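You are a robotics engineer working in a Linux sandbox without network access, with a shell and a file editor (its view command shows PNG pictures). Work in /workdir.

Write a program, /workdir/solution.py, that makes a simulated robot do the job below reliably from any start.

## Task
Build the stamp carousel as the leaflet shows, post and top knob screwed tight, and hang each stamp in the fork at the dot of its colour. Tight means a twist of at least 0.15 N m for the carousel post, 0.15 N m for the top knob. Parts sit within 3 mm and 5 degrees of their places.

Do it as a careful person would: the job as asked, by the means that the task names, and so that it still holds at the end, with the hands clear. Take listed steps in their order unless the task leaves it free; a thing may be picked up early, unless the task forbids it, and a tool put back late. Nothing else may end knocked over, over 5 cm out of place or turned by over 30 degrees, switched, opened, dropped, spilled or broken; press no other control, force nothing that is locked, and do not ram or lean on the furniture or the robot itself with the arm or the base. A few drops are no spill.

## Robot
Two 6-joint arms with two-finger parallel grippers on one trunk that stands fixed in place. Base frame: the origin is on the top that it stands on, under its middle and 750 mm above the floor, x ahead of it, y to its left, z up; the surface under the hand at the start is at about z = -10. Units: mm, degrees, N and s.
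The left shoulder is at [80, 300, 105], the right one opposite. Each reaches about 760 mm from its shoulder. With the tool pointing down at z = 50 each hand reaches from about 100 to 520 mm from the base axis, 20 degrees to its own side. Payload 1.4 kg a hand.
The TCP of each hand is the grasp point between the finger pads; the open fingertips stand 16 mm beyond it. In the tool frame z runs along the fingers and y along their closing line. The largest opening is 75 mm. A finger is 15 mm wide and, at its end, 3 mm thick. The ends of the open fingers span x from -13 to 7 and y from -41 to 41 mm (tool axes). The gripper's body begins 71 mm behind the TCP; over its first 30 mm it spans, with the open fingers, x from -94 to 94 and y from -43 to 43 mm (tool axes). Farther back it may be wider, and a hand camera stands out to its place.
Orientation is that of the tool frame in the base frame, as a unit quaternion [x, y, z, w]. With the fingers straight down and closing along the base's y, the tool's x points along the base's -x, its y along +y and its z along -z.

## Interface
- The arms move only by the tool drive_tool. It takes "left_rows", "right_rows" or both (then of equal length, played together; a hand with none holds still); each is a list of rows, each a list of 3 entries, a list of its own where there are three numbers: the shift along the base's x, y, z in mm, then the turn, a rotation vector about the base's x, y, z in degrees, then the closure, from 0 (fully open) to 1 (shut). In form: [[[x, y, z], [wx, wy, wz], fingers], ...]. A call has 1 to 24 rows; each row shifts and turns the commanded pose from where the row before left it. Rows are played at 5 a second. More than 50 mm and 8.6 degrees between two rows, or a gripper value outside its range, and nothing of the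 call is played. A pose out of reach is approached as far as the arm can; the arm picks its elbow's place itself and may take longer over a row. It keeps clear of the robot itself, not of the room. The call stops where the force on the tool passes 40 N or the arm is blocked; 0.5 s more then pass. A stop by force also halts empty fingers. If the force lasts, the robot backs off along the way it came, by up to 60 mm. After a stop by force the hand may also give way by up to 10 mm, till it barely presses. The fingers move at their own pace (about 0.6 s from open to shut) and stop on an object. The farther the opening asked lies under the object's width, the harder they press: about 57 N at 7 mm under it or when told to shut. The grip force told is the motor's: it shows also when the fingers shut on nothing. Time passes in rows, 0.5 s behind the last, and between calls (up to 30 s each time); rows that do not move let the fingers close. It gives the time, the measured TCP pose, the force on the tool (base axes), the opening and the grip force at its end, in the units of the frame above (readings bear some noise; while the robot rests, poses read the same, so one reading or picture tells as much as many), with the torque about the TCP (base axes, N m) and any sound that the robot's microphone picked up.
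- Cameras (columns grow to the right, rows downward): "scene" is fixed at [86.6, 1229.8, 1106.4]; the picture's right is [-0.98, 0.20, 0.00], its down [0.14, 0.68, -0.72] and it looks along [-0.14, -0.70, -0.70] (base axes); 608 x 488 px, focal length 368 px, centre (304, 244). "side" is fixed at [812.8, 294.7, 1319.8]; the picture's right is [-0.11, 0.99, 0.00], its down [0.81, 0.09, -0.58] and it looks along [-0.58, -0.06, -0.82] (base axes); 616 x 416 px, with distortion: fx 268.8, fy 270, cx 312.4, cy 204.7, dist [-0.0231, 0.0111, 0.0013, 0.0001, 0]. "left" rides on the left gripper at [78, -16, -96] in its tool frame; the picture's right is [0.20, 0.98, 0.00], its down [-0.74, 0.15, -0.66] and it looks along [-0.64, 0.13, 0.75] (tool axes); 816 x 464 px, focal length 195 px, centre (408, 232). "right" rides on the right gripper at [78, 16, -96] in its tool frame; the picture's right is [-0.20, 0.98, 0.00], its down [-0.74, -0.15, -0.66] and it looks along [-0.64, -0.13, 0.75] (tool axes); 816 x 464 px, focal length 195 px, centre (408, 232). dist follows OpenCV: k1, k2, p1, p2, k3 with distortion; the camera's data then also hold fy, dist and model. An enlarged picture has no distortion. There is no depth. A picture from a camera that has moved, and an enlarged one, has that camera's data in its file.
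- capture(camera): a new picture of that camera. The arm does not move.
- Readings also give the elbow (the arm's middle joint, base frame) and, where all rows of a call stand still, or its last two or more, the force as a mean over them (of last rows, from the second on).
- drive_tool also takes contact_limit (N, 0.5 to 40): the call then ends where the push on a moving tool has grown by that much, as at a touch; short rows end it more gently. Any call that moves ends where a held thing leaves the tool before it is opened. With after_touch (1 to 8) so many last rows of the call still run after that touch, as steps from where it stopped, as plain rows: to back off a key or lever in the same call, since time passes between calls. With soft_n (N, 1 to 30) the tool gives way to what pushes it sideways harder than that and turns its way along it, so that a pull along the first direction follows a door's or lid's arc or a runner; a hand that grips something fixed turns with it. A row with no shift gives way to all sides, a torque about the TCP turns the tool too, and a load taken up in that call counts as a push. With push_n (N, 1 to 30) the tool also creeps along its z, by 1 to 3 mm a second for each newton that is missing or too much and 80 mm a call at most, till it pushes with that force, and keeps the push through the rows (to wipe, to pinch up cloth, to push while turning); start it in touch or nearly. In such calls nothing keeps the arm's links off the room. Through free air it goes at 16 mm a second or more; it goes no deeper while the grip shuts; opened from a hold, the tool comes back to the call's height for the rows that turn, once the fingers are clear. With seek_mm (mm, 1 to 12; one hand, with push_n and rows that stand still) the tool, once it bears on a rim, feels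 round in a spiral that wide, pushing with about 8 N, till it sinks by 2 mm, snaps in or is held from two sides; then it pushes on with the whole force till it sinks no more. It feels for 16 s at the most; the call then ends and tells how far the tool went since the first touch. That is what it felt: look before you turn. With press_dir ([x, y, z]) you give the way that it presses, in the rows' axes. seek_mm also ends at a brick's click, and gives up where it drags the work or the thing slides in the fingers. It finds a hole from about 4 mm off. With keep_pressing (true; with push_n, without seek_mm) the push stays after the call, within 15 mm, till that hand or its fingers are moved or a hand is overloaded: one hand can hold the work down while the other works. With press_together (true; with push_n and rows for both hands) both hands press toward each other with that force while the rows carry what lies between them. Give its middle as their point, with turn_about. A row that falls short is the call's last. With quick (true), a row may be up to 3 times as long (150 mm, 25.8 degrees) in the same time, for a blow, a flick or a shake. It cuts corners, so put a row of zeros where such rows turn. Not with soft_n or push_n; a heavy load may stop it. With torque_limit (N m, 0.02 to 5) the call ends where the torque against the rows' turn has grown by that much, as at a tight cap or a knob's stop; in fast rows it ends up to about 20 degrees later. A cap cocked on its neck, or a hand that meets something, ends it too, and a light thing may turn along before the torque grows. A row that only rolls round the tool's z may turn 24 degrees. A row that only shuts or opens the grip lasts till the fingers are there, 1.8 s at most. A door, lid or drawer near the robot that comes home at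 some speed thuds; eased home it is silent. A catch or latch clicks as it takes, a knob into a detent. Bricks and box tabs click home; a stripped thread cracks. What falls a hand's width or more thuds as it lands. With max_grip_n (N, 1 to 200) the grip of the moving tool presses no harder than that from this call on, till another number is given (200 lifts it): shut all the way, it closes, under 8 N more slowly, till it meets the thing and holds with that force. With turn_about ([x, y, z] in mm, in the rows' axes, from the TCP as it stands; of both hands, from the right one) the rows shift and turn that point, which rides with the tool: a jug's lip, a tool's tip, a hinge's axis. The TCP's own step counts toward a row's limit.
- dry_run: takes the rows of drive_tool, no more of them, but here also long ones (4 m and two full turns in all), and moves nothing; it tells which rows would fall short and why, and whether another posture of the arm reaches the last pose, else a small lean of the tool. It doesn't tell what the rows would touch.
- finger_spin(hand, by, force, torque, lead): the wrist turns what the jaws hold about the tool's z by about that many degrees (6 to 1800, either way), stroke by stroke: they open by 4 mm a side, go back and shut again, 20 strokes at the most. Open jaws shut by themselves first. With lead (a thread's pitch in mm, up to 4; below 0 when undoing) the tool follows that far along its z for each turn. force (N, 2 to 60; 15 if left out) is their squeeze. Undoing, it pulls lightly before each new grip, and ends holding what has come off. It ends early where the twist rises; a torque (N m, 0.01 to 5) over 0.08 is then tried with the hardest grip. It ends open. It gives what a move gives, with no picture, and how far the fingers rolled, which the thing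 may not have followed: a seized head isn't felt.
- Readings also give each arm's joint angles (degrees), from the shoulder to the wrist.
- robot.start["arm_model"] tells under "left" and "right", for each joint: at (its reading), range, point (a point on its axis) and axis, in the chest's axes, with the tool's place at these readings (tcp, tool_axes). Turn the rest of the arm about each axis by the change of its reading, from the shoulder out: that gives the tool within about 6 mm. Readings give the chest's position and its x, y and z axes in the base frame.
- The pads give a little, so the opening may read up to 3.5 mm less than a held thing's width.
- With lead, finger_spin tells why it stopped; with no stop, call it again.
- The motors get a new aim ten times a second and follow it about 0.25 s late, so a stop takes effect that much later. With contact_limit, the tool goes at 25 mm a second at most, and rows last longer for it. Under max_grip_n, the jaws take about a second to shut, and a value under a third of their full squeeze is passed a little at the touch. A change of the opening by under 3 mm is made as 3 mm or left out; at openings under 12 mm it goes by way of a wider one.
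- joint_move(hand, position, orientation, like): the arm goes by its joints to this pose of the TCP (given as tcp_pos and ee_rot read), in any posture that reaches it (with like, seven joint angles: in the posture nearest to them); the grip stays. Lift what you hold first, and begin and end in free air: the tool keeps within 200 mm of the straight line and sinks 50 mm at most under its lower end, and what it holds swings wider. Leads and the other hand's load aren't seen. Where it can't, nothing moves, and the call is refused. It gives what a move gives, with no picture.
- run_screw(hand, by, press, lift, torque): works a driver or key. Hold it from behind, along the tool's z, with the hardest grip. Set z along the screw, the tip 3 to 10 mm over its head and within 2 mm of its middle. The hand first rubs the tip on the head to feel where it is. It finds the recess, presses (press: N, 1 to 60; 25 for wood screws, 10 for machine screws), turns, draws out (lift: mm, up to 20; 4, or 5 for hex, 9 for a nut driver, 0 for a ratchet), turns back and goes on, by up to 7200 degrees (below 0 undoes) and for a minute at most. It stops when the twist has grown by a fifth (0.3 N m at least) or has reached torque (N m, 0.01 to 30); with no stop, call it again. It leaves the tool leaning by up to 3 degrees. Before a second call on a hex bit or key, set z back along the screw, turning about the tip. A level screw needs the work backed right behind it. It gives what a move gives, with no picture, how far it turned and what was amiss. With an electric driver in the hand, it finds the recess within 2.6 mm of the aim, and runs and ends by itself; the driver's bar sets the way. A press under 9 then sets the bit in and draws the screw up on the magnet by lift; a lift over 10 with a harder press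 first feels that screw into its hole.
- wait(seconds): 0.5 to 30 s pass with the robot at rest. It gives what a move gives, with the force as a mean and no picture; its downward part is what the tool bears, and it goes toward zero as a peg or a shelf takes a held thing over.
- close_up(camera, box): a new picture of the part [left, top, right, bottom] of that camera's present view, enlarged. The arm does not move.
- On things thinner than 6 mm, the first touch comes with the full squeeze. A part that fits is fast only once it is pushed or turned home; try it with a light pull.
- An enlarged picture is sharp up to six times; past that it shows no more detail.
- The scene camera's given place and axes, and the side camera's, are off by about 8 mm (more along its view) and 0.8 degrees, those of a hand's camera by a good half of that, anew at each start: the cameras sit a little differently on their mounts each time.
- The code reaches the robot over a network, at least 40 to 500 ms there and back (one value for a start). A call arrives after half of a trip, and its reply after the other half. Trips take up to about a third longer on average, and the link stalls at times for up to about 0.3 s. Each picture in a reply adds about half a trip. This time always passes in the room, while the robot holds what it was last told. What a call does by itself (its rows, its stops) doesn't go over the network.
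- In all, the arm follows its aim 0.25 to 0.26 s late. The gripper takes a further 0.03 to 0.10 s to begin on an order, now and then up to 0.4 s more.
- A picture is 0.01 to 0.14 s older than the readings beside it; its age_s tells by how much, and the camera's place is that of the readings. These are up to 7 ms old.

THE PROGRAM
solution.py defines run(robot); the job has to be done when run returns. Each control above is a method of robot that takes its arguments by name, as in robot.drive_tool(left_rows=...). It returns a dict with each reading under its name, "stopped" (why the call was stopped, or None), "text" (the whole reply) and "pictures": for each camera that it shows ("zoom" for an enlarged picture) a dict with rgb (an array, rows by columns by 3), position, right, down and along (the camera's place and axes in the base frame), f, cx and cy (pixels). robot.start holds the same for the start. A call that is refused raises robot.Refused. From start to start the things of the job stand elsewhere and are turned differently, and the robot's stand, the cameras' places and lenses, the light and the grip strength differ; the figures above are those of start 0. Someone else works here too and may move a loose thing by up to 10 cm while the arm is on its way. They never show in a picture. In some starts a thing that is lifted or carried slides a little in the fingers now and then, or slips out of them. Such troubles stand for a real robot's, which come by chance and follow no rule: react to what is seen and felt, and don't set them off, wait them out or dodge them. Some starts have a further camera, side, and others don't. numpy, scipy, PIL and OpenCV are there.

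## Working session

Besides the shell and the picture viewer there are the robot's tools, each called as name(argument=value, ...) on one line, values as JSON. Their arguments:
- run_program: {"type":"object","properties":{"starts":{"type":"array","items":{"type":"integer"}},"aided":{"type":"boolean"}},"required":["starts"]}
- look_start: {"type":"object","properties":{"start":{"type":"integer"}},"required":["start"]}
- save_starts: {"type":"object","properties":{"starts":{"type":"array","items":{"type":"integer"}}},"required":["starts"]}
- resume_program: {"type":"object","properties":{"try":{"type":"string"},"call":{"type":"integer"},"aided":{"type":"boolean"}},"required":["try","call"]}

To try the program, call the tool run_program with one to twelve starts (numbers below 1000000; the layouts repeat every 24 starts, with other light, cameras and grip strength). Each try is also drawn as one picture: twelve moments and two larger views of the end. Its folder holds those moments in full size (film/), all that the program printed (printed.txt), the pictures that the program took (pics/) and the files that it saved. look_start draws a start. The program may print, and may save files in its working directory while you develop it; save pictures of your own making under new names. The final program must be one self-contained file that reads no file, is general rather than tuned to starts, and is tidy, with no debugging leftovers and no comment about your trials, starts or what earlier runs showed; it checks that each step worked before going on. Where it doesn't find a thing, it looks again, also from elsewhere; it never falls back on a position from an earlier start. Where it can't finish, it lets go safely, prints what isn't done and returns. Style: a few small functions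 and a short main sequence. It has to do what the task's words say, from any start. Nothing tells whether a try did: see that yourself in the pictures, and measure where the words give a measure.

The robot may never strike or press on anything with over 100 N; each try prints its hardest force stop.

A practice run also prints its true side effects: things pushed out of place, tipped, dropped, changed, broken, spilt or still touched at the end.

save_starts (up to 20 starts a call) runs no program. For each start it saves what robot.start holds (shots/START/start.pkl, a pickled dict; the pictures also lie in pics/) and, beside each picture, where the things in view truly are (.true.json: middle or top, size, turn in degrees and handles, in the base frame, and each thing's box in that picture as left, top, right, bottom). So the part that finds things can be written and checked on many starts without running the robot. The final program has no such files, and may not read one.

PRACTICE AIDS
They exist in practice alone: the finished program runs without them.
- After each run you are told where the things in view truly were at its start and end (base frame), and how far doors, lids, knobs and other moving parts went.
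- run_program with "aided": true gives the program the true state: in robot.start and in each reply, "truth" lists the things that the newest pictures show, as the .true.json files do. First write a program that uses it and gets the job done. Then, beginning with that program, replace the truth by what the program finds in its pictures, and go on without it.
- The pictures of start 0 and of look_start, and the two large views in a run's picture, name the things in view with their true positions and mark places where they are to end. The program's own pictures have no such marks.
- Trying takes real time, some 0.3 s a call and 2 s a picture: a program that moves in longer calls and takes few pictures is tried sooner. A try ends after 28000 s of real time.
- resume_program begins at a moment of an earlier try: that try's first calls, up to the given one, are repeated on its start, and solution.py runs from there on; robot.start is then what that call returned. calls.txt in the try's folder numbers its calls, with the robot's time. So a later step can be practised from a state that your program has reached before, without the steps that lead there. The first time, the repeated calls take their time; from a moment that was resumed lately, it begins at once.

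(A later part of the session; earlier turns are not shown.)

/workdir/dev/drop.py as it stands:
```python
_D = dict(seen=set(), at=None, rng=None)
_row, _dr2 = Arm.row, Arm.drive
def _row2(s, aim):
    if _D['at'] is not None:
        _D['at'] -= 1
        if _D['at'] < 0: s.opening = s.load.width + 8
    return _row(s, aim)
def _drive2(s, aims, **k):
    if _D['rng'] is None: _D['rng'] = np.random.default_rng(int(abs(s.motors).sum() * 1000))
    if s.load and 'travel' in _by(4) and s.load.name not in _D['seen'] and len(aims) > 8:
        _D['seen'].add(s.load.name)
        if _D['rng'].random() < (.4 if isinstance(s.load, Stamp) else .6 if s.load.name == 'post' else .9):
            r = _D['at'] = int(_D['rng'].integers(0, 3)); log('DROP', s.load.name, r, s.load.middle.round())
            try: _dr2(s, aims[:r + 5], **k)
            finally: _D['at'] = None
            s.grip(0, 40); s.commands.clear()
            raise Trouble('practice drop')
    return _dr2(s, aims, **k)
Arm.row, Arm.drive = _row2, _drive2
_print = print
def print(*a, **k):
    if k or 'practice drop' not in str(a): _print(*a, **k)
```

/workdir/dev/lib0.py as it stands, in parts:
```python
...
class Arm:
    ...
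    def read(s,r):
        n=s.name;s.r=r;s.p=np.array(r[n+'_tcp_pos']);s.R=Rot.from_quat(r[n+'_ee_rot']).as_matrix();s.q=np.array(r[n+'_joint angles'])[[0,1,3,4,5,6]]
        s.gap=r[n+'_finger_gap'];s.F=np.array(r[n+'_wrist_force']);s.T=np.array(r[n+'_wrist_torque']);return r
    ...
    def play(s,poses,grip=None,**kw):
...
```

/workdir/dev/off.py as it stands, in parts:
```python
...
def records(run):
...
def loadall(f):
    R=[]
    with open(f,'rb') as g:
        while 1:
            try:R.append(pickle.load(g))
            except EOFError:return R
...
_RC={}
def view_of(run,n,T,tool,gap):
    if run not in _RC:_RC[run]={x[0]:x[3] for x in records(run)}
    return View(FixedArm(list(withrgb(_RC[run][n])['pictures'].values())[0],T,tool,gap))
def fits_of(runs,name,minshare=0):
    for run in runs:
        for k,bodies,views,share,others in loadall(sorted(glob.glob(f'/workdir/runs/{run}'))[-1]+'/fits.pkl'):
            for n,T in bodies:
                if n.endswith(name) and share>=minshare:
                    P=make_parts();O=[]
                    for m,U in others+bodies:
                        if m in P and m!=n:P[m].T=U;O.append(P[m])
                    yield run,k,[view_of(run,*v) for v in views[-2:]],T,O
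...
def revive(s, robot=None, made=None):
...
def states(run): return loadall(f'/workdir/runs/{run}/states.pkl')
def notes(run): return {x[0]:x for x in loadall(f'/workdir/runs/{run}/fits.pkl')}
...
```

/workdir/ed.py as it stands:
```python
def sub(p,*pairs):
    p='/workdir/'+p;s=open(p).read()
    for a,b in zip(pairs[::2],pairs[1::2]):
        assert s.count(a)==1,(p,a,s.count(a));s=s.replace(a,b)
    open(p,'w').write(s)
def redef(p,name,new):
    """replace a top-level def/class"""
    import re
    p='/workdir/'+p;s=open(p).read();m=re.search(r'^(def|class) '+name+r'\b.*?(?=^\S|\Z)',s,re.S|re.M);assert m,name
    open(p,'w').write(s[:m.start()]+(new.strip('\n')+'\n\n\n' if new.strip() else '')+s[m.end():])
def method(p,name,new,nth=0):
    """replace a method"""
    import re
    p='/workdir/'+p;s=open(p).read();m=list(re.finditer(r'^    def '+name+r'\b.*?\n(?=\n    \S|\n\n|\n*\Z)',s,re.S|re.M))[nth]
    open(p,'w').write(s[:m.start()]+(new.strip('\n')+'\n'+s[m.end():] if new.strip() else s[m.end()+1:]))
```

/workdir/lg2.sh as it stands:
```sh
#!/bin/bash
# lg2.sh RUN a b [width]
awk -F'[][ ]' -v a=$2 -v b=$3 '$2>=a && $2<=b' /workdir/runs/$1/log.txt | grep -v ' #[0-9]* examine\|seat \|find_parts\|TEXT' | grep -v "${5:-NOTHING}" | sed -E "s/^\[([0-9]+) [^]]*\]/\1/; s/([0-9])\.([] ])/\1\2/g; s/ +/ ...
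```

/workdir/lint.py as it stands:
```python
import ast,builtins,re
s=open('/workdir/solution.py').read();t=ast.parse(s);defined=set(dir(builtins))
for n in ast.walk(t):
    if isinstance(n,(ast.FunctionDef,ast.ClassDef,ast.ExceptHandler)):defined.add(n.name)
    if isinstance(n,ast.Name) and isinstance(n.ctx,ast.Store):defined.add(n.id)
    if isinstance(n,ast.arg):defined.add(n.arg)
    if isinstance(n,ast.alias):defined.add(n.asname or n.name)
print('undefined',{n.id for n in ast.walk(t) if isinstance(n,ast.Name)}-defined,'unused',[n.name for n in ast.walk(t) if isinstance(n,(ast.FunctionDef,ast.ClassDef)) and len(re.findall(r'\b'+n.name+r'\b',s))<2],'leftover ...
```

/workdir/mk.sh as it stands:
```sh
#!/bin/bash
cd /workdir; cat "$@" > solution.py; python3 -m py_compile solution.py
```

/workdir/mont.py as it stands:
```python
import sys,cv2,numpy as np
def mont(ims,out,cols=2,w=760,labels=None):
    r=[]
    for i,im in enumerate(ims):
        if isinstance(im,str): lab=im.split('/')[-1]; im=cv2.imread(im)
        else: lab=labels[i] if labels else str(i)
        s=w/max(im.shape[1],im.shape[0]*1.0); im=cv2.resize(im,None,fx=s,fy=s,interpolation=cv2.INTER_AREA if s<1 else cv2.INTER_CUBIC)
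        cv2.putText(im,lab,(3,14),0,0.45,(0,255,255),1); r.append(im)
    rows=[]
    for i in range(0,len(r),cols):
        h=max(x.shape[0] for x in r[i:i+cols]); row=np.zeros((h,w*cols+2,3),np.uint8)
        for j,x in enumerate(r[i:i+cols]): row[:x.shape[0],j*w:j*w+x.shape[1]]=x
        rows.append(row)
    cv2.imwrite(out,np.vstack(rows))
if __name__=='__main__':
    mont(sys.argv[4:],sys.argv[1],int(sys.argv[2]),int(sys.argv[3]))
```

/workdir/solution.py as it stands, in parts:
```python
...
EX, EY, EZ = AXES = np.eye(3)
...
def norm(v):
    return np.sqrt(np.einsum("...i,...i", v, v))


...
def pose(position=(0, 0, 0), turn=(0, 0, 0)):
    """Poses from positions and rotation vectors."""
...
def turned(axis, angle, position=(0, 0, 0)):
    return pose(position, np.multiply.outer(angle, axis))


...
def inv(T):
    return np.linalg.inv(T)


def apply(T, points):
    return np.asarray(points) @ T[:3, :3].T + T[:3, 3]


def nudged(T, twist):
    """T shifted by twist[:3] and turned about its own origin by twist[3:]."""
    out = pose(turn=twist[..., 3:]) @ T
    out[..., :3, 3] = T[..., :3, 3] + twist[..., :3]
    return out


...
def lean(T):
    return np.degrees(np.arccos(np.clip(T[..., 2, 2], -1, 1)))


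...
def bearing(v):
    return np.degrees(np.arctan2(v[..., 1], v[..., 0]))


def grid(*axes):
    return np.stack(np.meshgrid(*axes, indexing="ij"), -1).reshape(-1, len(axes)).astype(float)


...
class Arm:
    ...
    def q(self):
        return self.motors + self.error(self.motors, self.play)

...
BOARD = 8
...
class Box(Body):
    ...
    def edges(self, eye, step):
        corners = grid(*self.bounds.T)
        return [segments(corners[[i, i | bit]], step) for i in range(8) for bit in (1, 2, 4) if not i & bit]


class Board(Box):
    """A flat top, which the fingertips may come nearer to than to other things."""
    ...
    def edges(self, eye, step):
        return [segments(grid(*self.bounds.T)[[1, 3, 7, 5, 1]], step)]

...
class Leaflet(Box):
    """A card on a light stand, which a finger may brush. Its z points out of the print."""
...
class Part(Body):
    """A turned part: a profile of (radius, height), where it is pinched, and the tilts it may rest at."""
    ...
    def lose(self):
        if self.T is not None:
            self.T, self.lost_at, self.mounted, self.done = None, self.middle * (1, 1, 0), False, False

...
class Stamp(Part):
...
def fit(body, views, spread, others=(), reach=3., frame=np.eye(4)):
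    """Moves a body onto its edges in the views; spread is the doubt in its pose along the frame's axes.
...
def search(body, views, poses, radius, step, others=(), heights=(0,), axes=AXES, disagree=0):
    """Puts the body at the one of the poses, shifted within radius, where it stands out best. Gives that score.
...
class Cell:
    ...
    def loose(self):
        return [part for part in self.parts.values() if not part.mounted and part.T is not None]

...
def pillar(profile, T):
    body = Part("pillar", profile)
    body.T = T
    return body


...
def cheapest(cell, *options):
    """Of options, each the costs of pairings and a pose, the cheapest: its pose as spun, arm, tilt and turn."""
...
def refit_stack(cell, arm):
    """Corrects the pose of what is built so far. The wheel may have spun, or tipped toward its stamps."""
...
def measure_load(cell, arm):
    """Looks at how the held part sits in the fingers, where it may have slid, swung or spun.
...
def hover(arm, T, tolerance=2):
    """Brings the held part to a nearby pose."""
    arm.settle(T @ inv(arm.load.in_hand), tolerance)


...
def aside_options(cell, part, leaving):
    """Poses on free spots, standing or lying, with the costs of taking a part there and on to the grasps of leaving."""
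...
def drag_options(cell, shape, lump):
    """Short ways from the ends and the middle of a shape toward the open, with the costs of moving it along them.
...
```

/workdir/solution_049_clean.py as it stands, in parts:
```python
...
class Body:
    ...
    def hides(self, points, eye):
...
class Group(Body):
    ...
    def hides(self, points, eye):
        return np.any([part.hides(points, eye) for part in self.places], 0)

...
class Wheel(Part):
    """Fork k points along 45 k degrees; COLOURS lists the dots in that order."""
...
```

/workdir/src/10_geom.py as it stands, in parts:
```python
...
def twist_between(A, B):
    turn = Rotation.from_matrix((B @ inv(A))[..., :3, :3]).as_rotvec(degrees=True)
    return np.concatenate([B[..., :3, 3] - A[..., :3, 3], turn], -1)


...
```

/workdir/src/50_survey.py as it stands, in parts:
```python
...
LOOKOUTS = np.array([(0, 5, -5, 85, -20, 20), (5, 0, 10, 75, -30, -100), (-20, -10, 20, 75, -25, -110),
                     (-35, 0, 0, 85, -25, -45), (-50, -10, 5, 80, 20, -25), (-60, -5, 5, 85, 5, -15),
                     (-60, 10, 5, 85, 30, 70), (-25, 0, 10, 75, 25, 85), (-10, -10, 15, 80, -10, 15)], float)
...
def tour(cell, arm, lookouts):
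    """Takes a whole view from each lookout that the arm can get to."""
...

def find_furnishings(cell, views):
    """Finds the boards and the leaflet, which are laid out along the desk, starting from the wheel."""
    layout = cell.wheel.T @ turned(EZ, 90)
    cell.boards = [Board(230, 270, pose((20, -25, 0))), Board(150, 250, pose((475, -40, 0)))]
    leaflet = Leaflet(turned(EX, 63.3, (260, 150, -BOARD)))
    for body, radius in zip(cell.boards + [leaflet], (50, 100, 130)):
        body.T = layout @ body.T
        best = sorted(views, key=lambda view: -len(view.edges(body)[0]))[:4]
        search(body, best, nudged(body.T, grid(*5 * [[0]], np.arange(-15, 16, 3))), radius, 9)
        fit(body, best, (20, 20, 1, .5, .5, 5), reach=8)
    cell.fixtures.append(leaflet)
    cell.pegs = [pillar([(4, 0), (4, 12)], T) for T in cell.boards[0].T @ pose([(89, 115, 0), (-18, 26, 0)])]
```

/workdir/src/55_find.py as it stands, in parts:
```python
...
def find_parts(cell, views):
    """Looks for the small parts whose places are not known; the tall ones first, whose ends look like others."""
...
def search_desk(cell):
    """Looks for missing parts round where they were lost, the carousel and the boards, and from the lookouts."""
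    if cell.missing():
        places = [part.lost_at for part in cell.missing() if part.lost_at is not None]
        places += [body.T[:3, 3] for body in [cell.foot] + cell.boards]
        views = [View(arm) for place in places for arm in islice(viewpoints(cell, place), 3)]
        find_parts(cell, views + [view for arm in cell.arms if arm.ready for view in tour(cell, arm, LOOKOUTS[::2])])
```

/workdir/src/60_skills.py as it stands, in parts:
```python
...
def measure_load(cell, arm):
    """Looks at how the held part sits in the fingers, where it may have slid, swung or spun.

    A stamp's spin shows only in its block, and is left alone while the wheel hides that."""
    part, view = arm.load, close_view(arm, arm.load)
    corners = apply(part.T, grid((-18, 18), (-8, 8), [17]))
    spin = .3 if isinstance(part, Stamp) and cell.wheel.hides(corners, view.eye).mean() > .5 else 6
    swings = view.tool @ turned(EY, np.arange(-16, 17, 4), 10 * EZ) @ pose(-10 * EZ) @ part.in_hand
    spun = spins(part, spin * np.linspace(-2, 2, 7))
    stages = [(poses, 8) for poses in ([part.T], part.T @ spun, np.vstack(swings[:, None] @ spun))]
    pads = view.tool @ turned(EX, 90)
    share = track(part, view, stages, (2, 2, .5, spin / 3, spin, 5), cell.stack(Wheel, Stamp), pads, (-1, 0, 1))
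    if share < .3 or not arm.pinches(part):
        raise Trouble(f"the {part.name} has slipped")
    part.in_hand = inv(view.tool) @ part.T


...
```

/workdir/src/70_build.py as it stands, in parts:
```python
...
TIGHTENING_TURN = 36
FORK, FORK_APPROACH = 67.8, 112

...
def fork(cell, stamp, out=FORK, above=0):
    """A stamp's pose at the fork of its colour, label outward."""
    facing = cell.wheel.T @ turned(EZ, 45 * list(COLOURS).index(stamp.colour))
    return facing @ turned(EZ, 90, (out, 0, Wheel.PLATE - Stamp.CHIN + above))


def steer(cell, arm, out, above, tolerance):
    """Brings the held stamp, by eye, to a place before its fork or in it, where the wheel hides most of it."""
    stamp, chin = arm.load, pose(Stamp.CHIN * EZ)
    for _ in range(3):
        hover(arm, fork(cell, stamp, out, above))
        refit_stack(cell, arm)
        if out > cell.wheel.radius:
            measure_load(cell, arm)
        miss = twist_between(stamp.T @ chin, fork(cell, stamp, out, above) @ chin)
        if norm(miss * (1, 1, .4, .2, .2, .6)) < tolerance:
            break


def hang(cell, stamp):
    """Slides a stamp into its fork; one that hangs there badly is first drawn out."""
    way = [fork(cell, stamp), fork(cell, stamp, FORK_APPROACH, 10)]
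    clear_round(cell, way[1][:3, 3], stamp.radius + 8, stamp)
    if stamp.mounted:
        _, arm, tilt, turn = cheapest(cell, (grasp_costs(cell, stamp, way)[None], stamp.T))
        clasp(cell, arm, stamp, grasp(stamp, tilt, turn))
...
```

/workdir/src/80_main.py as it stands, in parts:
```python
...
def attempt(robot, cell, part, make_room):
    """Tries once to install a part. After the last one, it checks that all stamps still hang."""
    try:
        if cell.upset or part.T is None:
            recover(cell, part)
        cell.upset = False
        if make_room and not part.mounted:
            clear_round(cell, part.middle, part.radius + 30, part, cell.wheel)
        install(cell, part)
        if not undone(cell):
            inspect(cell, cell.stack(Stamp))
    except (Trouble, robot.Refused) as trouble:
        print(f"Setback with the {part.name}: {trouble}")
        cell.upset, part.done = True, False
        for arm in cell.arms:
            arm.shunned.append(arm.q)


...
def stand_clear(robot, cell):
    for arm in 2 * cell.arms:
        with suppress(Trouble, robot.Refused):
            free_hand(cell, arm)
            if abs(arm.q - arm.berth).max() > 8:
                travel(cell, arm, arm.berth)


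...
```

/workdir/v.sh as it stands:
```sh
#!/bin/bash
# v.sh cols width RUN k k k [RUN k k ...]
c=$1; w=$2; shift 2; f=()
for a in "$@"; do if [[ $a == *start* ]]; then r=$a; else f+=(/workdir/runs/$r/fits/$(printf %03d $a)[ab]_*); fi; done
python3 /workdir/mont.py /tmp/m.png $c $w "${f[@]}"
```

```bash
cd /workdir && python3 - <<'E'
from ed import *
redef('src/50_survey.py','find_furnishings','''
def fit_furnishing(body, views, radius):
    best = sorted(views, key=lambda view: -len(view.edges(body)[0]))[:4]
    search(body, best, nudged(body.T, grid(*5 * [[0]], np.arange(-15, 16, 3))), radius, 9)
    fit(body, best, (20, 20, 1, .5, .5, 5), reach=8)


def fit_boards(cell, views, radii):
    for board, radius in zip(cell.boards, radii):
        board.T = turned(EZ, bearing(board.T[:3, 0]), (*board.T[:2, 3], BOARD))
        fit_furnishing(board, views, radius)
    cell.pegs = [pillar([(4, 0), (4, 12)], T) for T in cell.boards[0].T @ pose([(89, 115, 0), (-18, 26, 0)])]


def find_furnishings(cell, views):
    """Finds the boards and the leaflet, which are laid out along the desk, starting from the wheel."""
    layout = cell.wheel.T @ turned(EZ, 90)
    cell.boards = [Board(230, 270, layout @ pose((20, -25, 0))), Board(150, 250, layout @ pose((475, -40, 0)))]
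    fit_boards(cell, views, (50, 100))
    cell.fixtures.append(Leaflet(layout @ turned(EX, 63.3, (260, 150, -BOARD))))
    fit_furnishing(cell.fixtures[-1], views, 130)
''')
sub('src/55_find.py','''        find_parts(cell, views + [view for arm in cell.arms if arm.ready for view in tour(cell, arm, LOOKOUTS[::2])])
''','''        views += [view for arm in cell.arms if arm.ready for view in tour(cell, arm, LOOKOUTS[::2])]
        fit_boards(cell, views, (40, 40))
        find_parts(cell, views)
''')
E
./mk.sh src/*.py; python3 lint.py; awk 'length>120' solution.py
cd dev; cat > r5.py <<'E'
from off import *
import off
for run in sys.argv[1:]:
    R=records(run);o=[];prev=None
    for s in [s for s in states(run) if s[1][0]=='find_parts'][1:]:
        cell=revive(s[2]);G=s[3];V=[]
        if prev:cell.boards=prev
        for n,T,tool,gap,bal in s[1][1]:V.append(view_of(run,n,T,tool,gap));V[-1].image*=bal
        fit_boards(cell,V,(40,40));prev=cell.boards;TT={}
        for n,_,_,r in R[:s[0]]:
            for t in r.get('truth') or []:
                if 'centre' in t and t['centre'][2]>-50:TT[t['name']]=t
        o.append('/'.join(f"{norm(apply(inv(b.T)@G,TT[n]['centre'])[:2]):.0f},z{b.T[2,3]-8:.0f},{lean(b.T):.1f}" for b,n in zip(cell.boards,('carousel parts board','stamp board'))))
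    print(run,*o,flush=True);off._RC.clear()
E
export OMP_NUM_THREADS=1; (python3 r5.py 050_start353 050_start354 050_start355 050_start356 050_start357 > /tmp/a.txt 2>&1 & python3 r5.py 050_start358 050_start359 050_start360 050_start361 050_start363 >/tmp/b.txt 2>&1; wait); cat /tmp/a.txt /tmp/b.txt
cat > r3.py <<'E'
from off import *
s=[s for s in states('050_start355') if s[1][0]=='install' and s[0]==1211][0]
cell=revive(s[2]);p=cell.parts['blue stamp'];shape=copy.copy(p)
print([(q.name,norm((q.middle-p.middle)[:2]).round()) for q in cell.loose()], min(c.min() for c,_ in aside_options(cell,cell.parts['black stamp'],None)))
p.lose();cell.parts['black stamp'].T=None
for r in (14,22,31,1):
    lump=Part('x',[(r,0),(r,20)],pinch=9)
    try:
        way,arm,tilt,turn=cheapest(cell,*drag_options(cell,shape,lump));print(r,arm.name,tilt,way[:,:3,3].round().tolist())
    except NoWay:print(r,'none')
E
python3 r3.py
```

```text
undefined set() unused ['run'] leftovers []
050_start353 2,z-1,0.7/1,z1,0.3 2,z-1,0.5/2,z1,0.3 3,z-1,0.4/1,z1,0.3 3,z-0,0.9/0,z2,0.4 1,z-0,0.8/1,z2,0.6
050_start354 1,z0,0.2/3,z2,0.4 2,z0,0.6/3,z2,0.4 1,z-1,0.4/3,z2,0.5 1,z-0,0.3/3,z2,0.4 1,z1,0.6/3,z1,0.2 2,z-0,0.3/3,z2,0.2 1,z0,0.5/3,z2,0.0 3,z0,0.5/3,z2,0.4 2,z-0,0.1/4,z1,0.2 1,z0,0.1/1,z2,0.3 2,z-0,0.3/2,z1,0.3 3,z0,0.6/2,z2,0.3 3,z-0,0.2/2,z2,0.4 1,z0,0.2/3,z2,0.2 3,z-0,0.5/2,z2,0.1 2,z-1,0.2/1,z2,0.6 2,z0,0.4/3,z2,0.0
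050_start355 3,z-0,0.1/2,z2,0.1 3,z-0,0.1/2,z2,0.4 2,z-0,0.2/2,z2,0.5 2,z-0,0.2/3,z2,0.8 2,z-0,0.3/3,z2,0.4 2,z-0,0.3/1,z2,0.4 3,z0,0.2/2,z2,0.3 2,z-0,0.4/2,z1,0.1 2,z-1,0.2/2,z2,0.2 3,z-0,0.4/2,z1,0.2 2,z-1,0.5/2,z1,0.1 2,z-0,0.3/2,z2,0.2 3,z-0,0.2/2,z1,0.1 2,z-0,0.3/2,z2,0.2 3,z0,0.3/2,z2,0.1 3,z0,0.3/2,z1,0.2 3,z0,0.2/2,z1,0.1 3,z0,0.1/2,z2,0.2 3,z1,0.1/2,z2,0.4 3,z0,0.2/2,z2,0.0
050_start356 1,z0,0.4/1,z2,0.5 1,z0,0.2/1,z2,0.1 1,z0,0.2/1,z2,0.3 0,z-0,0.3/1,z2,0.3 0,z0,0.6/1,z2,0.5 1,z-0,0.3/2,z2,0.4 1,z-0,0.6/2,z1,0.8 1,z-0,0.5/3,z2,0.2
050_start357 2,z-0,0.5/1,z2,0.4 1,z-1,0.5/1,z2,0.2 1,z-1,0.5/1,z2,0.2 1,z-1,0.4/0,z2,0.0 1,z-1,0.6/1,z1,0.4 1,z-1,0.7/1,z2,0.4 1,z-1,0.5/0,z2,0.4 1,z-1,0.4/1,z2,0.5 1,z-0,0.4/0,z2,0.5 1,z-1,0.8/0,z2,0.6 1,z-1,0.4/2,z2,0.3 1,z-1,0.6/1,z2,0.5 1,z-1,0.5/1,z2,0.3 1,z-1,0.3/1,z2,0.4 1,z-1,1.0/1,z2,0.4 1,z-2,0.6/1,z2,0.2 1,z-2,0.8/1,z1,0.2 2,z-1,0.4/2,z1,0.2 1,z-1,0.6/1,z2,0.3
050_start358 2,z-2,0.3/3,z3,0.4 3,z-2,0.7/2,z2,0.2 3,z-1,0.7/3,z2,0.3 3,z-2,0.5/3,z2,0.1 3,z-1,0.7/2,z3,0.1 3,z-1,0.6/2,z2,0.1
050_start359 1,z-0,0.4/3,z2,0.3 2,z0,0.3/3,z2,0.2 1,z1,0.1/3,z2,0.2 2,z1,0.4/3,z2,0.3 2,z0,0.2/3,z1,0.2 2,z0,0.2/3,z1,0.4 2,z0,0.1/3,z2,0.4 1,z0,0.1/3,z2,0.3
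050_start360 1,z-0,0.3/2,z2,0.4 1,z-0,0.3/2,z1,0.4 1,z-0,0.5/1,z1,0.3 1,z-1,0.1/2,z2,0.3 1,z-0,0.1/2,z1,0.3 2,z0,0.4/2,z2,0.3 1,z-0,0.3/2,z1,0.3 1,z0,0.4/1,z1,0.2 1,z-0,0.3/1,z1,0.4 1,z0,0.4/1,z1,0.5 1,z0,0.5/1,z1,0.4
050_start361 2,z1,0.2/2,z1,0.5 2,z0,0.2/2,z1,0.4 2,z0,0.2/2,z1,0.5 2,z0,0.2/2,z1,0.3 3,z-1,0.2/1,z1,0.3 2,z1,0.3/1,z1,0.6 2,z0,0.1/1,z1,0.3 2,z0,0.2/1,z1,0.4 2,z0,0.1/1,z0,0.2 1,z-0,0.1/1,z1,0.7 2,z0,0.1/1,z1,0.6 2,z1,0.1/1,z1,0.5 2,z0,0.0/1,z1,0.3 2,z0,0.2/1,z1,0.1
050_start363 6,z0,0.8/5,z-0,0.2 7,z1,0.5/4,z1,0.4 4,z-0,0.3/3,z-1,0.0 2,z-1,0.2/3,z-1,0.2 2,z-1,0.5/3,z-1,0.4 2,z-1,0.5/5,z-1,0.7 7,z1,0.8/5,z1,0.2 7,z0,0.5/4,z1,0.4 8,z2,0.4/4,z-1,0.3 6,z0,1.1/6,z0,0.4 5,z-1,0.6/4,z-0,0.1 2,z-1,0.3/4,z-0,0.2 2,z-1,0.2/4,z-0,0.1 2,z-1,0.6/4,z0,0.4 3,z-2,0.9/6,z1,0.6 2,z-1,0.3/4,z-1,0.6 3,z-2,1.0/5,z1,0.6 2,z-1,0.5/5,z1,0.7
[('red stamp', np.float64(166.0)), ('blue stamp', np.float64(0.0)), ('purple stamp', np.float64(130.0)), ('white stamp', np.float64(94.0)), ('orange stamp', np.float64(225.0)), ('black stamp', np.float64(38.0))] 21.169123409105588
14 right 0 [[280.0, -251.0, 1.0], [280.0, -251.0, 12.0], [293.0, -272.0, 13.0], [305.0, -294.0, 14.0], [318.0, -316.0, 15.0], [318.0, -316.0, 11.0]]
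22 right 0 [[280.0, -251.0, 1.0], [280.0, -251.0, 12.0], [293.0, -272.0, 13.0], [305.0, -294.0, 14.0], [318.0, -316.0, 15.0], [318.0, -316.0, 11.0]]
31 right 0 [[280.0, -251.0, 1.0], [280.0, -251.0, 12.0], [293.0, -272.0, 13.0], [305.0, -294.0, 14.0], [318.0, -316.0, 15.0], [318.0, -316.0, 11.0]]
1 right 0 [[258.0, -263.0, 1.0], [280.0, -251.0, 2.0], [302.0, -238.0, 3.0], [323.0, -226.0, 4.0]]
```

```bash
cd /workdir; cd dev; cat h3.py; python3 h3.py 050 048 | cut -c1-330
```

```text
from off import *
for run in sorted(sum([[p.split('/')[-2] for p in glob.glob('/workdir/runs/'+a+'*/drives.pkl')] for a in sys.argv[1:]],[])):
  R=records(run);D=loadall(f'/workdir/runs/{run}/drives.pkl');TT={n:{t['name']:t for t in r.get('truth') or [] if 'centre' in t} for n,name,kw,r in R if r['pictures']};s=run
  for a,b in zip(D,D[1:]):
    if b['by'][-3:]==['hang','release','grip']:
        c=a['load'].split()[0];o=[]
        for rng in (range(b['n'],0,-1),range(b['n'],b['n']+30)):
            for n in rng:
                T=TT.get(n,{});t=[v for k,v in T.items() if k.startswith(c+' ')]
                if t and 'stamp wheel' in T: o.append((T['stamp wheel']['yaw'],wrap(t[0]['yaw']-T['stamp wheel']['yaw']-45*list(COLOURS).index(c))));break
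        if len(o)==2: s+=f" {c[:3]} w{wrap(o[1][0]-o[0][0]):.0f} {o[0][1]:.0f}>{o[1][1]:.0f} |"
  print(s)
048_start332 yel w0 0>0 | gre w0 0>0 | blu w0 0>0 | red w0 0>0 | bla w0 -1>-1 | ora w0 -1>-1 | whi w0 -1>-1 | pur w0 1>1 |
048_start334 yel w0 1>1 | gre w0 0>0 | blu w0 0>0 | red w0 0>0 | bla w0 -1>-1 | ora w0 0>0 | whi w0 -1>-1 | pur w0 2>2 |
048_start342 yel w0 0>0 | gre w0 -1>-1 | blu w0 0>0 | red w0 -1>-1 | bla w0 -1>-1 | ora w0 5>5 | whi w0 0>0 | whi w0 0>0 | pur w0 0>0 |
048_start343 yel w0 1>1 | gre w0 1>1 | blu w0 0>0 | red w0 0>0 | bla w-2 -1>-1 | ora w0 0>0 | whi w0 0>0 | pur w0 1>1 |
048_start344 yel w0 1>1 | gre w0 0>0 | blu w0 1>1 | red w0 1>1 | bla w0 -1>-1 | ora w0 -1>-1 | whi w0 0>0 | pur w0 -1>-1 |
048_start345 yel w0 0>0 | gre w0 2>2 | blu w0 0>0 | red w0 0>0 | bla w0 -2>-2 | ora w0 0>-1 | whi w0 0>0 | pur w0 0>0 |
048_start347 yel w0 -2>-2 | gre w0 0>0 | blu w0 1>1 | red w0 -1>-1 | bla w0 0>0 | ora w0 0>0 | whi w0 0>0 | pur w0 -1>-1 |
048_start348 yel w0 1>1 | gre w0 1>1 | blu w0 -1>-1 | red w0 1>1 | bla w0 0>0 | ora w0 0>0 | whi w0 1>1 | pur w0 0>0 |
048_start349 yel w0 1>1 | gre w0 -1>-1 | blu w0 1>1 | red w0 -2>-2 | bla w0 -2>-2 | ora w-1 -1>0 | whi w0 0>0 | pur w0 1>1 |
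048_start350 yel w0 0>0 | gre w0 0>0 | blu w0 -1>-1 | red w0 -1>-1 | bla w0 -1>-1 | ora w0 -1>-1 | whi w0 -2>-2 | pur w0 0>0 |
048_start351 yel w0 0>0 | gre w0 -2>-2 | blu w0 0>0 | red w0 0>-1 | bla w0 1>1 | ora w0 0>-1 | whi w0 1>1 | pur w0 1>1 |
050_start353 yel w0 -2>-2 | gre w0 0>0 | blu w0 0>0 | red w0 0>0 | bla w0 -4>-4 | ora w0 1>1 | whi w0 1>1 | pur w0 1>1 |
050_start354 yel w0 1>1 | gre w0 -1>-1 | blu w0 1>1 | red w0 0>0 | bla w0 0>0 | ora w0 0>0 | whi w0 0>0 | pur w0 0>0 |
050_start355 yel w0 0>0 | gre w0 0>0 | red w0 -1>-1 | bla w0 -1>-1 | ora w0 -1>-1 | whi w0 -5>-5 | pur w0 1>1 |
050_start356 yel w0 0>0 | gre w0 0>0 | blu w0 0>0 | red w0 -1>-1 | bla w0 0>0 | ora w0 -1>-1 | whi w0 0>0 | pur w0 1>1 |
050_start357 yel w0 0>0 | gre w0 2>2 | gre w0 -1>-1 | blu w0 -1>-1 | red w0 1>1 | bla w0 0>0 | bla w0 0>0 | ora w-1 0>0 | whi w0 -2>-2 | pur w0 0>0 |
050_start358 yel w0 0>0 | gre w0 0>0 | blu w0 1>1 | red w0 1>0 | bla w0 2>2 | ora w0 0>0 | whi w0 1>1 | pur w0 2>2 |
050_start359 yel w0 0>0 | gre w0 0>0 | blu w0 0>0 | red w0 -1>-1 | bla w0 0>0 | ora w0 0>-1 | whi w0 0>0 | pur w0 1>1 |
050_start360 yel w0 0>0 | gre w0 -4>-4 | blu w0 0>0 | red w0 0>0 | bla w0 1>1 | ora w0 1>1 | whi w0 0>0 | pur w0 -2>-1 |
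050_start361
050_start362
050_start363 yel w-1 0>1 | gre w0 1>1 | blu w0 0>0 | red w0 0>0 | bla w0 -1>-1 | ora w0 -2>-2 | whi w5 0>3 | pur w0 1>1 |
050_start364
```

```bash
cd /workdir && for a in "048_start342 orange" "050_start353 black" "050_start355 white" "050_start360 green"; do set -- $a; echo $a; n=$(grep "DONE install $2" runs/$1/log.txt | tail -1 | sed -E 's/^\[([0-9]+).*/\1/'); ./lg2.sh $1 $((n-36)) $n 170 rock | grep -v "tried\|refit_stack\|check_seat" | tail -8; done
```

```text
048_start342 orange
635 #158 refit orange stamp 0.54 at [146.7 -216.3 -1] lean 1.5 moved [0.4 0.5 -0.3 -1.2 0.5 2.7] err [-3 2 -1] y1 t0
635 #159 refit orange stamp 0.48 at [146.7 -216.1 -1] lean 0.3 moved [0.1 0.3 0 -0.1 -0.3 -1.1] err [-3 1 -1] y0 t0
642 #160 measure_load orange stamp 0.56 at [147.5 -214.1 29] lean 1.7 moved [-1.6 0.4 2 1.4 1.7 -0] err [-1 1 1] y0 t2
648 #162 measure_load orange stamp 0.65 at [442.1 66.8 57.3] lean 6.2 moved [0.8 1 0.2 2.5 -2.2 -7.8] err [0 2 0] y-8 t4
652 #164 measure_load orange stamp 0.56 at [441.1 69.2 55.7] lean 2.3 moved [0.4 1.2 -0.6 -0.1 0.7 1.5] err [2 3 -0] y-7 t1
669 DONE install orange stamp:[414.0, 41.0, 62.0] y154.0 t1
669 BEGIN install white stamp
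669 grasp fetch right 32 285 cost 13
050_start353 black
910 grasp fetch left 24 165 cost 14
912 #195 refit black stamp 0.67 at [276.2 -36.8 6.4] lean 0.9 moved [-2.2 -3.7 -4.4 -0.6 0.5 0.1] err [-3 -2 -2] y-0 t0
912 #196 refit black stamp 0.64 at [276.1 -37 6] lean 0.4 moved [-0 -0.1 -0.5 -0.4 0 -0] err [-3 -3 -2] y-1 t0
918 #197 measure_load black stamp 0.63 at [278.1 -35.1 35.6] lean 1.3 moved [1.9 1.1 1.7 -0.6 -1.3 0.3] err [-0 -1 -0] y-0 t1
923 #199 measure_load black stamp 0.60 at [355.7 259.7 50.8] lean 1.4 moved [1.5 -0.6 -1.1 0.9 1 -0.1] err [2 -4 -3] y-1 t2
937 DONE install black stamp:[344.0, 229.0, 62.0] y164.0 t3
937 BEGIN install orange stamp
937 grasp fetch left 16 120 cost 14
050_start355 white
2364 TROUBLE the white stamp does not sit right ['run,run,build,attempt,install']
2364 BEGIN recover white stamp
2378 DONE recover white stamp:[304.0, -172.0, 67.0] y41.0 t0
2378 BEGIN install white stamp
2378 DONE install white stamp:[304.0, -172.0, 67.0] y41.0 t0
2378 BEGIN install purple stamp
2378 TROUBLE no grasp within reach ['build,attempt,install,hang,clear_round,set_aside,cheapest']
2378 grasp drag_out right -12 300 cost 79
050_start360 green
1229 grasp fetch left 32 60 cost 17
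1231 #247 refit green stamp 0.69 at [435.8 140.9 -1.9] lean 0.7 moved [0.6 3.1 0.1 0.1 -0.8 -0.5] err [2 1 -2] y-0 t0
1231 #248 refit green stamp 0.66 at [436 140.9 -2.2] lean 0.5 moved [0.1 -0 -0.2 0.2 -0.4 0] err [2 1 -2] y-0 t0
1237 #249 measure_load green stamp 0.59 at [433.5 139.9 27] lean 2.3 moved [-1.3 -2.3 1.3 -2.5 0.7 -0] err [2 -1 -1] y-0 t3
1242 #251 measure_load green stamp 0.48 at [204.8 169.6 49.9] lean 0.5 moved [0.5 0.5 0 0.4 -0.4 2.2] err [3 -1 -0] y2 t1
1252 DONE install green stamp:[244.0, 193.0, 61.0] y-59.0 t2
1252 BEGIN install blue stamp
1252 grasp fetch left 8 345 cost 14
```

```bash
cd /workdir && ./lg2.sh 050_start355 2325 2364 170 | grep -v "tried\|check_seat" | tail -22; ./lg2.sh 050_start353 921 937 170 | grep -v "tried"; ./lg2.sh 050_start360 1240 1252 170;  ./v.sh 2 700 048_start342 160 162 164 050_start360 251
```

```text
2338 examine white stamp [380 -241 56] off 1.0 FOUND err [-3 1 2] y0 t0 lean 0 votes [0.0, 0.54]
2338 DONE recover white stamp:[381.0, -245.0, 34.0] y76.0 t0
2338 BEGIN install white stamp
2338 grasp fetch right 40 300 cost 21
2340 #435 refit white stamp 0.60 at [381.2 -240.4 6.7] lean 1.2 moved [2.7 0.6 -3.1 -0.3 -1.3 0.7] err [-0 2 -1] y1 t0
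2340 #436 refit white stamp 0.57 at [381.2 -240.3 6.4] lean 0.6 moved [-0 0.1 -0.3 0.1 -0.6 -0.5] err [-0 2 -2] y0 t0
2341 rock settle [354.6 -248.5 94.5] [-0.6 -0.3 -0.7 -0.2 -0.1 0] [-0 0 0] 39.0
2343 rock settle [374.4 -242.4 72.7] [0.6 0 0.4 0.1 -0.1 0] [-1 0 -1] 39.0
2346 #437 measure_load white stamp 0.63 at [380.2 -240.8 35.1] lean 0.4 moved [-0.8 -0.3 0.9 -0.1 0.2 -0] err [-0 2 0] y0 t0
2349 rock settle [320.2 -191.3 113.9] [-0.1 -0.3 -0.4 -0 0 0] [-2 -0 -1] 21.1
2350 #438 refit_stack wheel 0.74 at [253.3 -123.2 81.5] lean 0.1 moved [1.4 -0.5 2 0.7 0 0.1] err [0 1 2] y-0 t0
2351 #439 measure_load white stamp 0.55 at [326.9 -194 48.6] lean 1.7 moved [0.9 0.1 0.2 -0.6 -1 4.5] err [0 1 1] y4 t1
2352 rock settle [322.3 -191.5 114.8] [0.2 0 -0.7 -0.1 0.1 0] [-1 -0 -1] 21.1
2353 #440 refit_stack wheel 0.87 at [253.6 -122.9 81.6] lean 0.2 moved [0.2 0.3 0.1 0 0.2 -0.3] err [0 1 2] y-0 t0
2354 #441 measure_load white stamp 0.52 at [329.2 -193.9 49.1] lean 2.0 moved [1.8 0.2 0 -0.6 -2 -0] err [1 1 0] y5 t2
2356 rock settle [299.8 -168.8 114.2] [0.3 0.8 0.4 0.1 0 -0.1] [1 1 -0] 21.1
2357 #442 refit_stack wheel 0.63 at [253.2 -122.7 81.6] lean 0.2 moved [-0.4 0.2 -0 -0 -0 -0.1] err [-0 1 2] y-1 t0
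2359 rock settle [298.1 -167.7 107.3] [0.5 0.3 1 0.1 -0.3 -0.1] [-1 0 -0] 21.1
2360 #443 refit_stack wheel 0.60 at [253.2 -122.9 82] lean 0.7 moved [-0 -0.3 0.4 0.2 0.4 0.6] err [-0 1 2] y0 t1
2363 #444 refit_stack wheel 0.65 at [253.3 -122.6 81.8] lean 0.2 moved [0.1 0.3 -0.1 -0 -0.7 0.1] err [-0 1 2] y0 t0
2364 TROUBLE the white stamp does not sit right ['run,run,build,attempt,install']
2364 BEGIN recover white stamp
921 rock settle [350.3 262.2 116.4] [-0.5 0.1 -0 0.1 0.2 0.1] [-1 1 -1] 21.3
922 #198 refit_stack wheel 0.64 at [314.9 164.3 81.5] lean 1.9 moved [-0.7 -1.5 -0.6 -0.5 0.4 0] err [-1 -2 2] y0 t2
923 #199 measure_load black stamp 0.60 at [355.7 259.7 50.8] lean 1.4 moved [1.5 -0.6 -1.1 0.9 1 -0.1] err [2 -4 -3] y-1 t2
925 rock settle [336.3 233.2 113.7] [0.4 0.6 0.1 -0 -0.1 -0.1] [2 -1 1] 21.3
926 #200 refit_stack wheel 0.61 at [315.5 165.1 81.6] lean 2.1 moved [0.5 0.9 0.1 0.2 -0.2 2.2] err [-0 -1 2] y-1 t3
928 rock settle [332.4 232.3 105.9] [-0.9 0.1 -0.6 0.1 0.1 0.1] [1 2 -0] 21.3
929 #201 refit_stack wheel 0.58 at [315.3 164.9 81.5] lean 2.3 moved [-0.2 -0.2 -0.1 -0.2 -0.2 2.6] err [-0 -2 2] y0 t3
930 rock settle [329.7 232.6 107.3] [-0.2 -0.3 1.1 -0 -0.1 0] [2 -0 -0] 21.3
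931 #202 refit_stack wheel 0.60 at [315 165.4 81.7] lean 2.4 moved [-0.3 0.5 0.2 0 -0.1 2.3] err [-1 -1 2] y-1 t3
932 rock settle [326.7 232.8 106.1] [-0.2 -1.1 -0.4 0 0.1 -0.2] [2 1 1] 21.3
933 #203 refit_stack wheel 0.59 at [315.3 165.1 81.2] lean 2.6 moved [0.3 -0.3 -0.5 -0.1 -0.1 3.1] err [-0 -1 2] y-1 t3
936 #204 refit_stack wheel 0.58 at [315.7 166.3 81.8] lean 2.5 moved [0.5 1.2 0.6 -0.6 0.2 0.1] err [0 -0 2] y-0 t3
937 DONE install black stamp:[344.0, 229.0, 62.0] y164.0 t3
937 BEGIN install orange stamp
937 grasp fetch left 16 120 cost 14
1240 rock settle [197.5 168 116.3] [-0.9 -0.8 0.3 0 -0 -0] [1 0 -0] 21.2
1241 #250 refit_stack wheel 0.67 at [289.3 228.7 81.5] lean 0.2 moved [1.2 -0.4 0.8 0.2 -0.2 -0.2] err [2 -1 2] y-1 t0
1242 #251 measure_load green stamp 0.48 at [204.8 169.6 49.9] lean 0.5 moved [0.5 0.5 0 0.4 -0.4 2.2] err [3 -1 -0] y2 t1
1244 rock settle [225 187.5 113.2] [-0.3 0.1 -1.1 0.2 0 -0.2] [-1 1 -2] 21.2
1245 #252 refit_stack wheel 0.74 at [289.3 228.9 81.2] lean 0.2 moved [-0 0.1 -0.4 0 -0 -0.7] err [1 -1 2] y-0 t0
1247 rock settle [226.6 190.3 107.1] [0.1 0.9 0.6 -0.3 -0 -0.2] [2 1 -1] 21.2
1248 #253 refit_stack wheel 0.71 at [289 229 80.9] lean 0.1 moved [-0.3 0.1 -0.3 -0.1 0.1 -0.3] err [1 -1 1] y-0 t0
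1251 #254 refit_stack wheel 0.63 at [289.4 228.5 81.7] lean 2.3 moved [0.4 -0.5 0.8 1.8 -1.1 -0.1] err [2 -2 2] y-1 t2
1252 DONE install green stamp:[244.0, 193.0, 61.0] y-59.0 t2
1252 BEGIN install blue stamp
1252 grasp fetch left 8 345 cost 14
```

View /tmp/m.png

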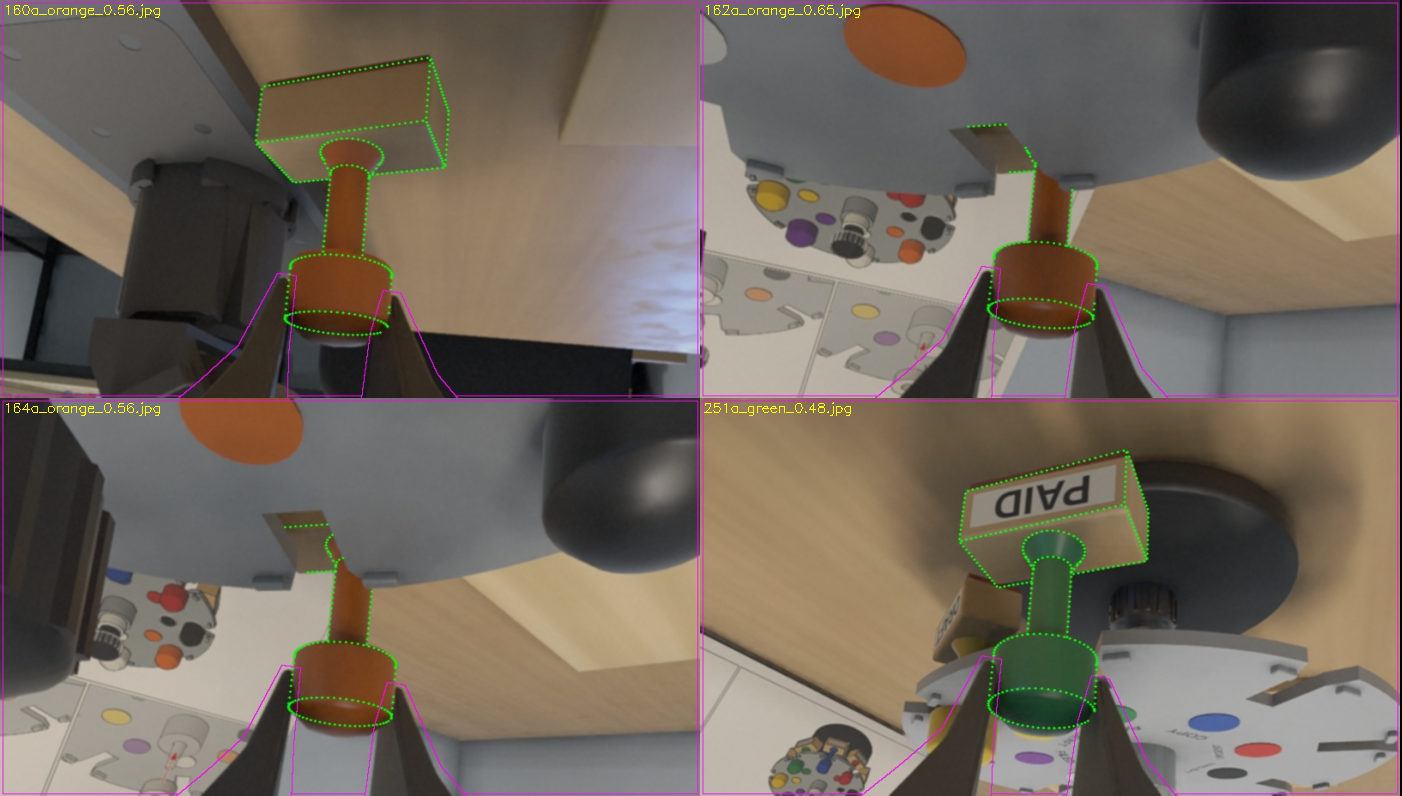

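```bash
cd /workdir && ./v.sh 2 700 050_start355 439 441; cat > dev/r6.py <<'E'
import glob,re,numpy as np
A=[]
for f in sorted(glob.glob('/workdir/runs/0[345]*/log.txt')):
    prev=None
    for l in open(f):
        m=re.search(r'#(\d+) measure_load (\w+) stamp ([\d.]+) .*moved \[(.*?)\] err .* y(-?\d+)',l)
        if m:
            e=int(m[5]);mv=float(m[4].split()[5])
            if prev is not None and hang:A.append((f.split('/')[-2],int(m[1]),float(m[3]),mv,e))
            prev=e
        if 'grasp ' in l:prev=None;hang='fetch' in l
a=np.array([x[2:] for x in A]);a=a[abs(a[:,2])<90];print(len(a),'after sd',a[:,2].std(),'before sd',(a[:,2]-a[:,1]).std())
for x in A:
    if abs(x[3])>2.9:print(*x)
E
python3 dev/r6.py
```

```text
536 after sd 0.928915268751883 before sd 0.894996969620186
031_start0 124 0.71 3.3 4
031_start6 161 0.46 -3.5 -1
034_start37 126 0.61 3.3 0
043_start328 161 0.51 3.6 3
043_start328 163 0.54 -3.9 -1
048_start342 162 0.65 -7.8 -8
050_start355 439 0.55 4.5 4
```

View /tmp/m.png

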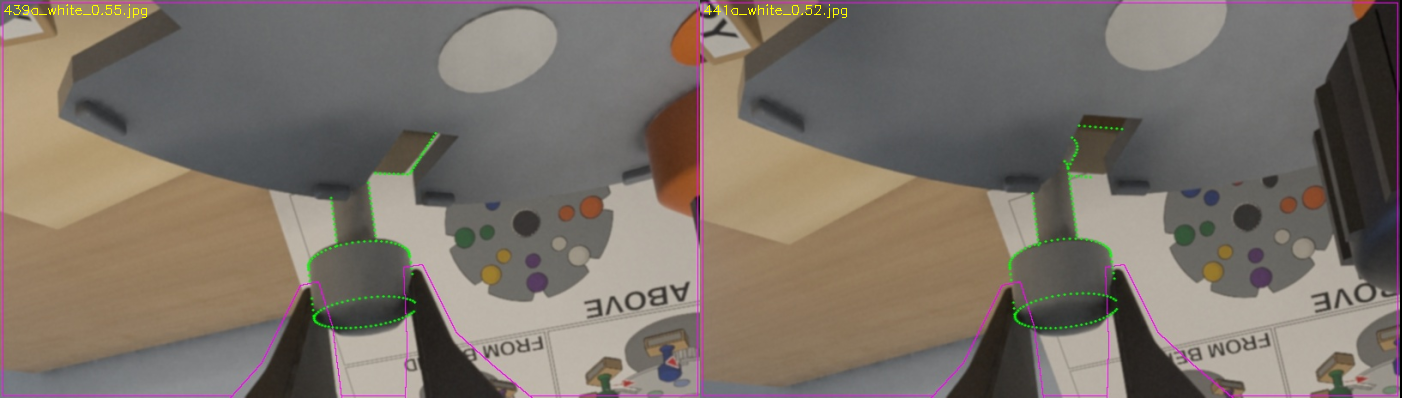

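```bash
cd /workdir && python3 - <<'E'
from ed import *
sub('src/60_skills.py','''    corners = apply(part.T, grid((-18, 18), (-8, 8), [17]))
    spin = .3 if isinstance(part, Stamp) and cell.wheel.hides(corners, view.eye).mean() > .5 else 6
''','''    block = apply(part.T, grid(range(-18, 19, 6), (-8, 0, 8), (5, 17)))
    spin = .3 if isinstance(part, Stamp) and cell.wheel.hides(block, view.eye).mean() > .45 else 6
''')
E
cd dev; cat > r7.py <<'E'
from off import *
import re
H=[];last=[]
for f in sorted(glob.glob('/workdir/runs/0[45]*/fits.pkl')):
    run=f.split('/')[-2];N=notes(run);L=open(f.replace('fits.pkl','log.txt')).read()
    E={int(m[1]):int(m[2]) for m in re.finditer(r'#(\d+) measure_load \w+ stamp .* y(-?\d+)',L)}
    for k,e in E.items():
        x=N[k];w=Wheel();w.T=dict(x[4]).get('wheel')
        if w.T is None or abs(e)>90:continue
        h=w.hides(apply(x[6],grid(range(-18,19,6),(-8,0,8),(5,17))),x[2][-1][1][:3,3]).mean();H.append((h,e,twist_between(x[6],x[1][0][1])[5]))
        if (run,k) in(('050_start355',439),('050_start355',441),('048_start342',162)):print(run,k,h)
    D=loadall(f.replace('fits','drives')) if os.path.exists(f.replace('fits','drives')) else []
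    for b in D:
        if b['by'][-3:]==['hang','release','grip']:
            x=[x for x in N.values() if x[2][-1][0]<b['n']][-1];last.append(abs(twist_between(x[6],x[1][0][1])[5]))
H=np.array(H)
for a,b in((0,.01),(.01,.25),(.25,.45),(.45,.7),(.7,1.1)):
    m=(H[:,0]>=a)&(H[:,0]<b);print(a,b,m.sum(),'err sd',H[m,1].std().round(2),'max',abs(H[m,1]).max(),'moved sd',H[m,2].std().round(2))
print(len(last),np.sort(last)[::-1][:16])
E
python3 r7.py
```

```text
048_start342 162 0.9047619047619048
050_start355 439 0.8571428571428571
050_start355 441 0.8333333333333334
0 0.01 576 err sd 1.06 max 12.0 moved sd 0.74
0.01 0.25 37 err sd 0.61 max 1.0 moved sd 0.67
0.25 0.45 29 err sd 0.56 max 1.0 moved sd 0.42
0.45 0.7 21 err sd 0.87 max 3.0 moved sd 1.26
0.7 1.1 16 err sd 3.24 max 8.0 moved sd 2.46
220 [3.15 2.26 2.09 1.98 1.86 1.77 1.7  1.62 1.56 1.51 1.49 1.45 1.43 1.26 1.26 1.23]
```

```bash
cd /workdir && python3 - <<'E'
from ed import *
redef('src/70_build.py','steer','''
def steer(cell, arm, out, above, tolerance):
    """Brings the held stamp, by eye, to a place before its fork or in it.

    In the fork the wheel hides most of the stamp, but the neck must then lie within the slot's play."""
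    stamp, chin = arm.load, pose(Stamp.CHIN * EZ)
    for _ in range(3):
        hover(arm, fork(cell, stamp, out, above))
        refit_stack(cell, arm)
        if out > cell.wheel.radius:
            measure_load(cell, arm)
        else:
            aside = (inv(fork(cell, stamp)) @ stamp.T @ chin)[0, 3]
            stamp.T = stamp.T @ pose((np.clip(aside, -SLOT_PLAY, SLOT_PLAY) - aside) * EX)
            stamp.in_hand = inv(arm.tool) @ stamp.T
        miss = twist_between(stamp.T @ chin, fork(cell, stamp, out, above) @ chin)
        if norm(miss * (1, 1, .4, .2, .2, .6)) < tolerance:
            break
''')
sub('src/70_build.py','FORK, FORK_APPROACH = 67.8, 112','FORK, FORK_APPROACH, SLOT_PLAY = 67.8, 112, .8')
sub('src/80_main.py','''    except (Trouble, robot.Refused) as trouble:
        print(f"Setback''','''    except (Trouble, ValueError, robot.Refused) as trouble:
        print(f"Setback''','''    except (Trouble, robot.Refused) as trouble:
        print(f"Cannot''','''    except (Trouble, ValueError, robot.Refused) as trouble:
        print(f"Cannot''','with suppress(Trouble, robot.Refused):','with suppress(Trouble, ValueError, robot.Refused):')
E
./mk.sh src/*.py; python3 lint.py; awk 'length>120' solution.py; cp -r src src_bak51; cd dev; bash simall.sh 0 3 7 11 16 22 | grep -v tightened; cd ..; ./mk.sh src/*.py dev/rec.py dev/aid.py dev/drop.py dev/full.py; df -h /workdir | tail -1; du -sh runs
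```

```text
undefined set() unused ['run'] leftovers []
0  pos:(bluL0)(posL105)L55L0 kno:L16L0 yel:(blaL8)L8 gre:(greL-90)L55 11s
3  pos:L32L16 kno:L16L24 gre:(bluL8)L24 pur:(purL24)L16 5s
7  pos:L24L0 kno:L16L16 yel:(blaL8)L8 4s
11  pos:(posL-90)L-55L8 kno:L16L24 gre:(bluL8)L16 6s
16  pos:(blaL8)L24L8 kno:L16L24 4s
22  pos:(blaL8)L32L24 kno:L16L24 gre:(bluL8)(greL-55)L8 8s
/dev/vda        252G   22G   60G  27% /
20G	runs
```

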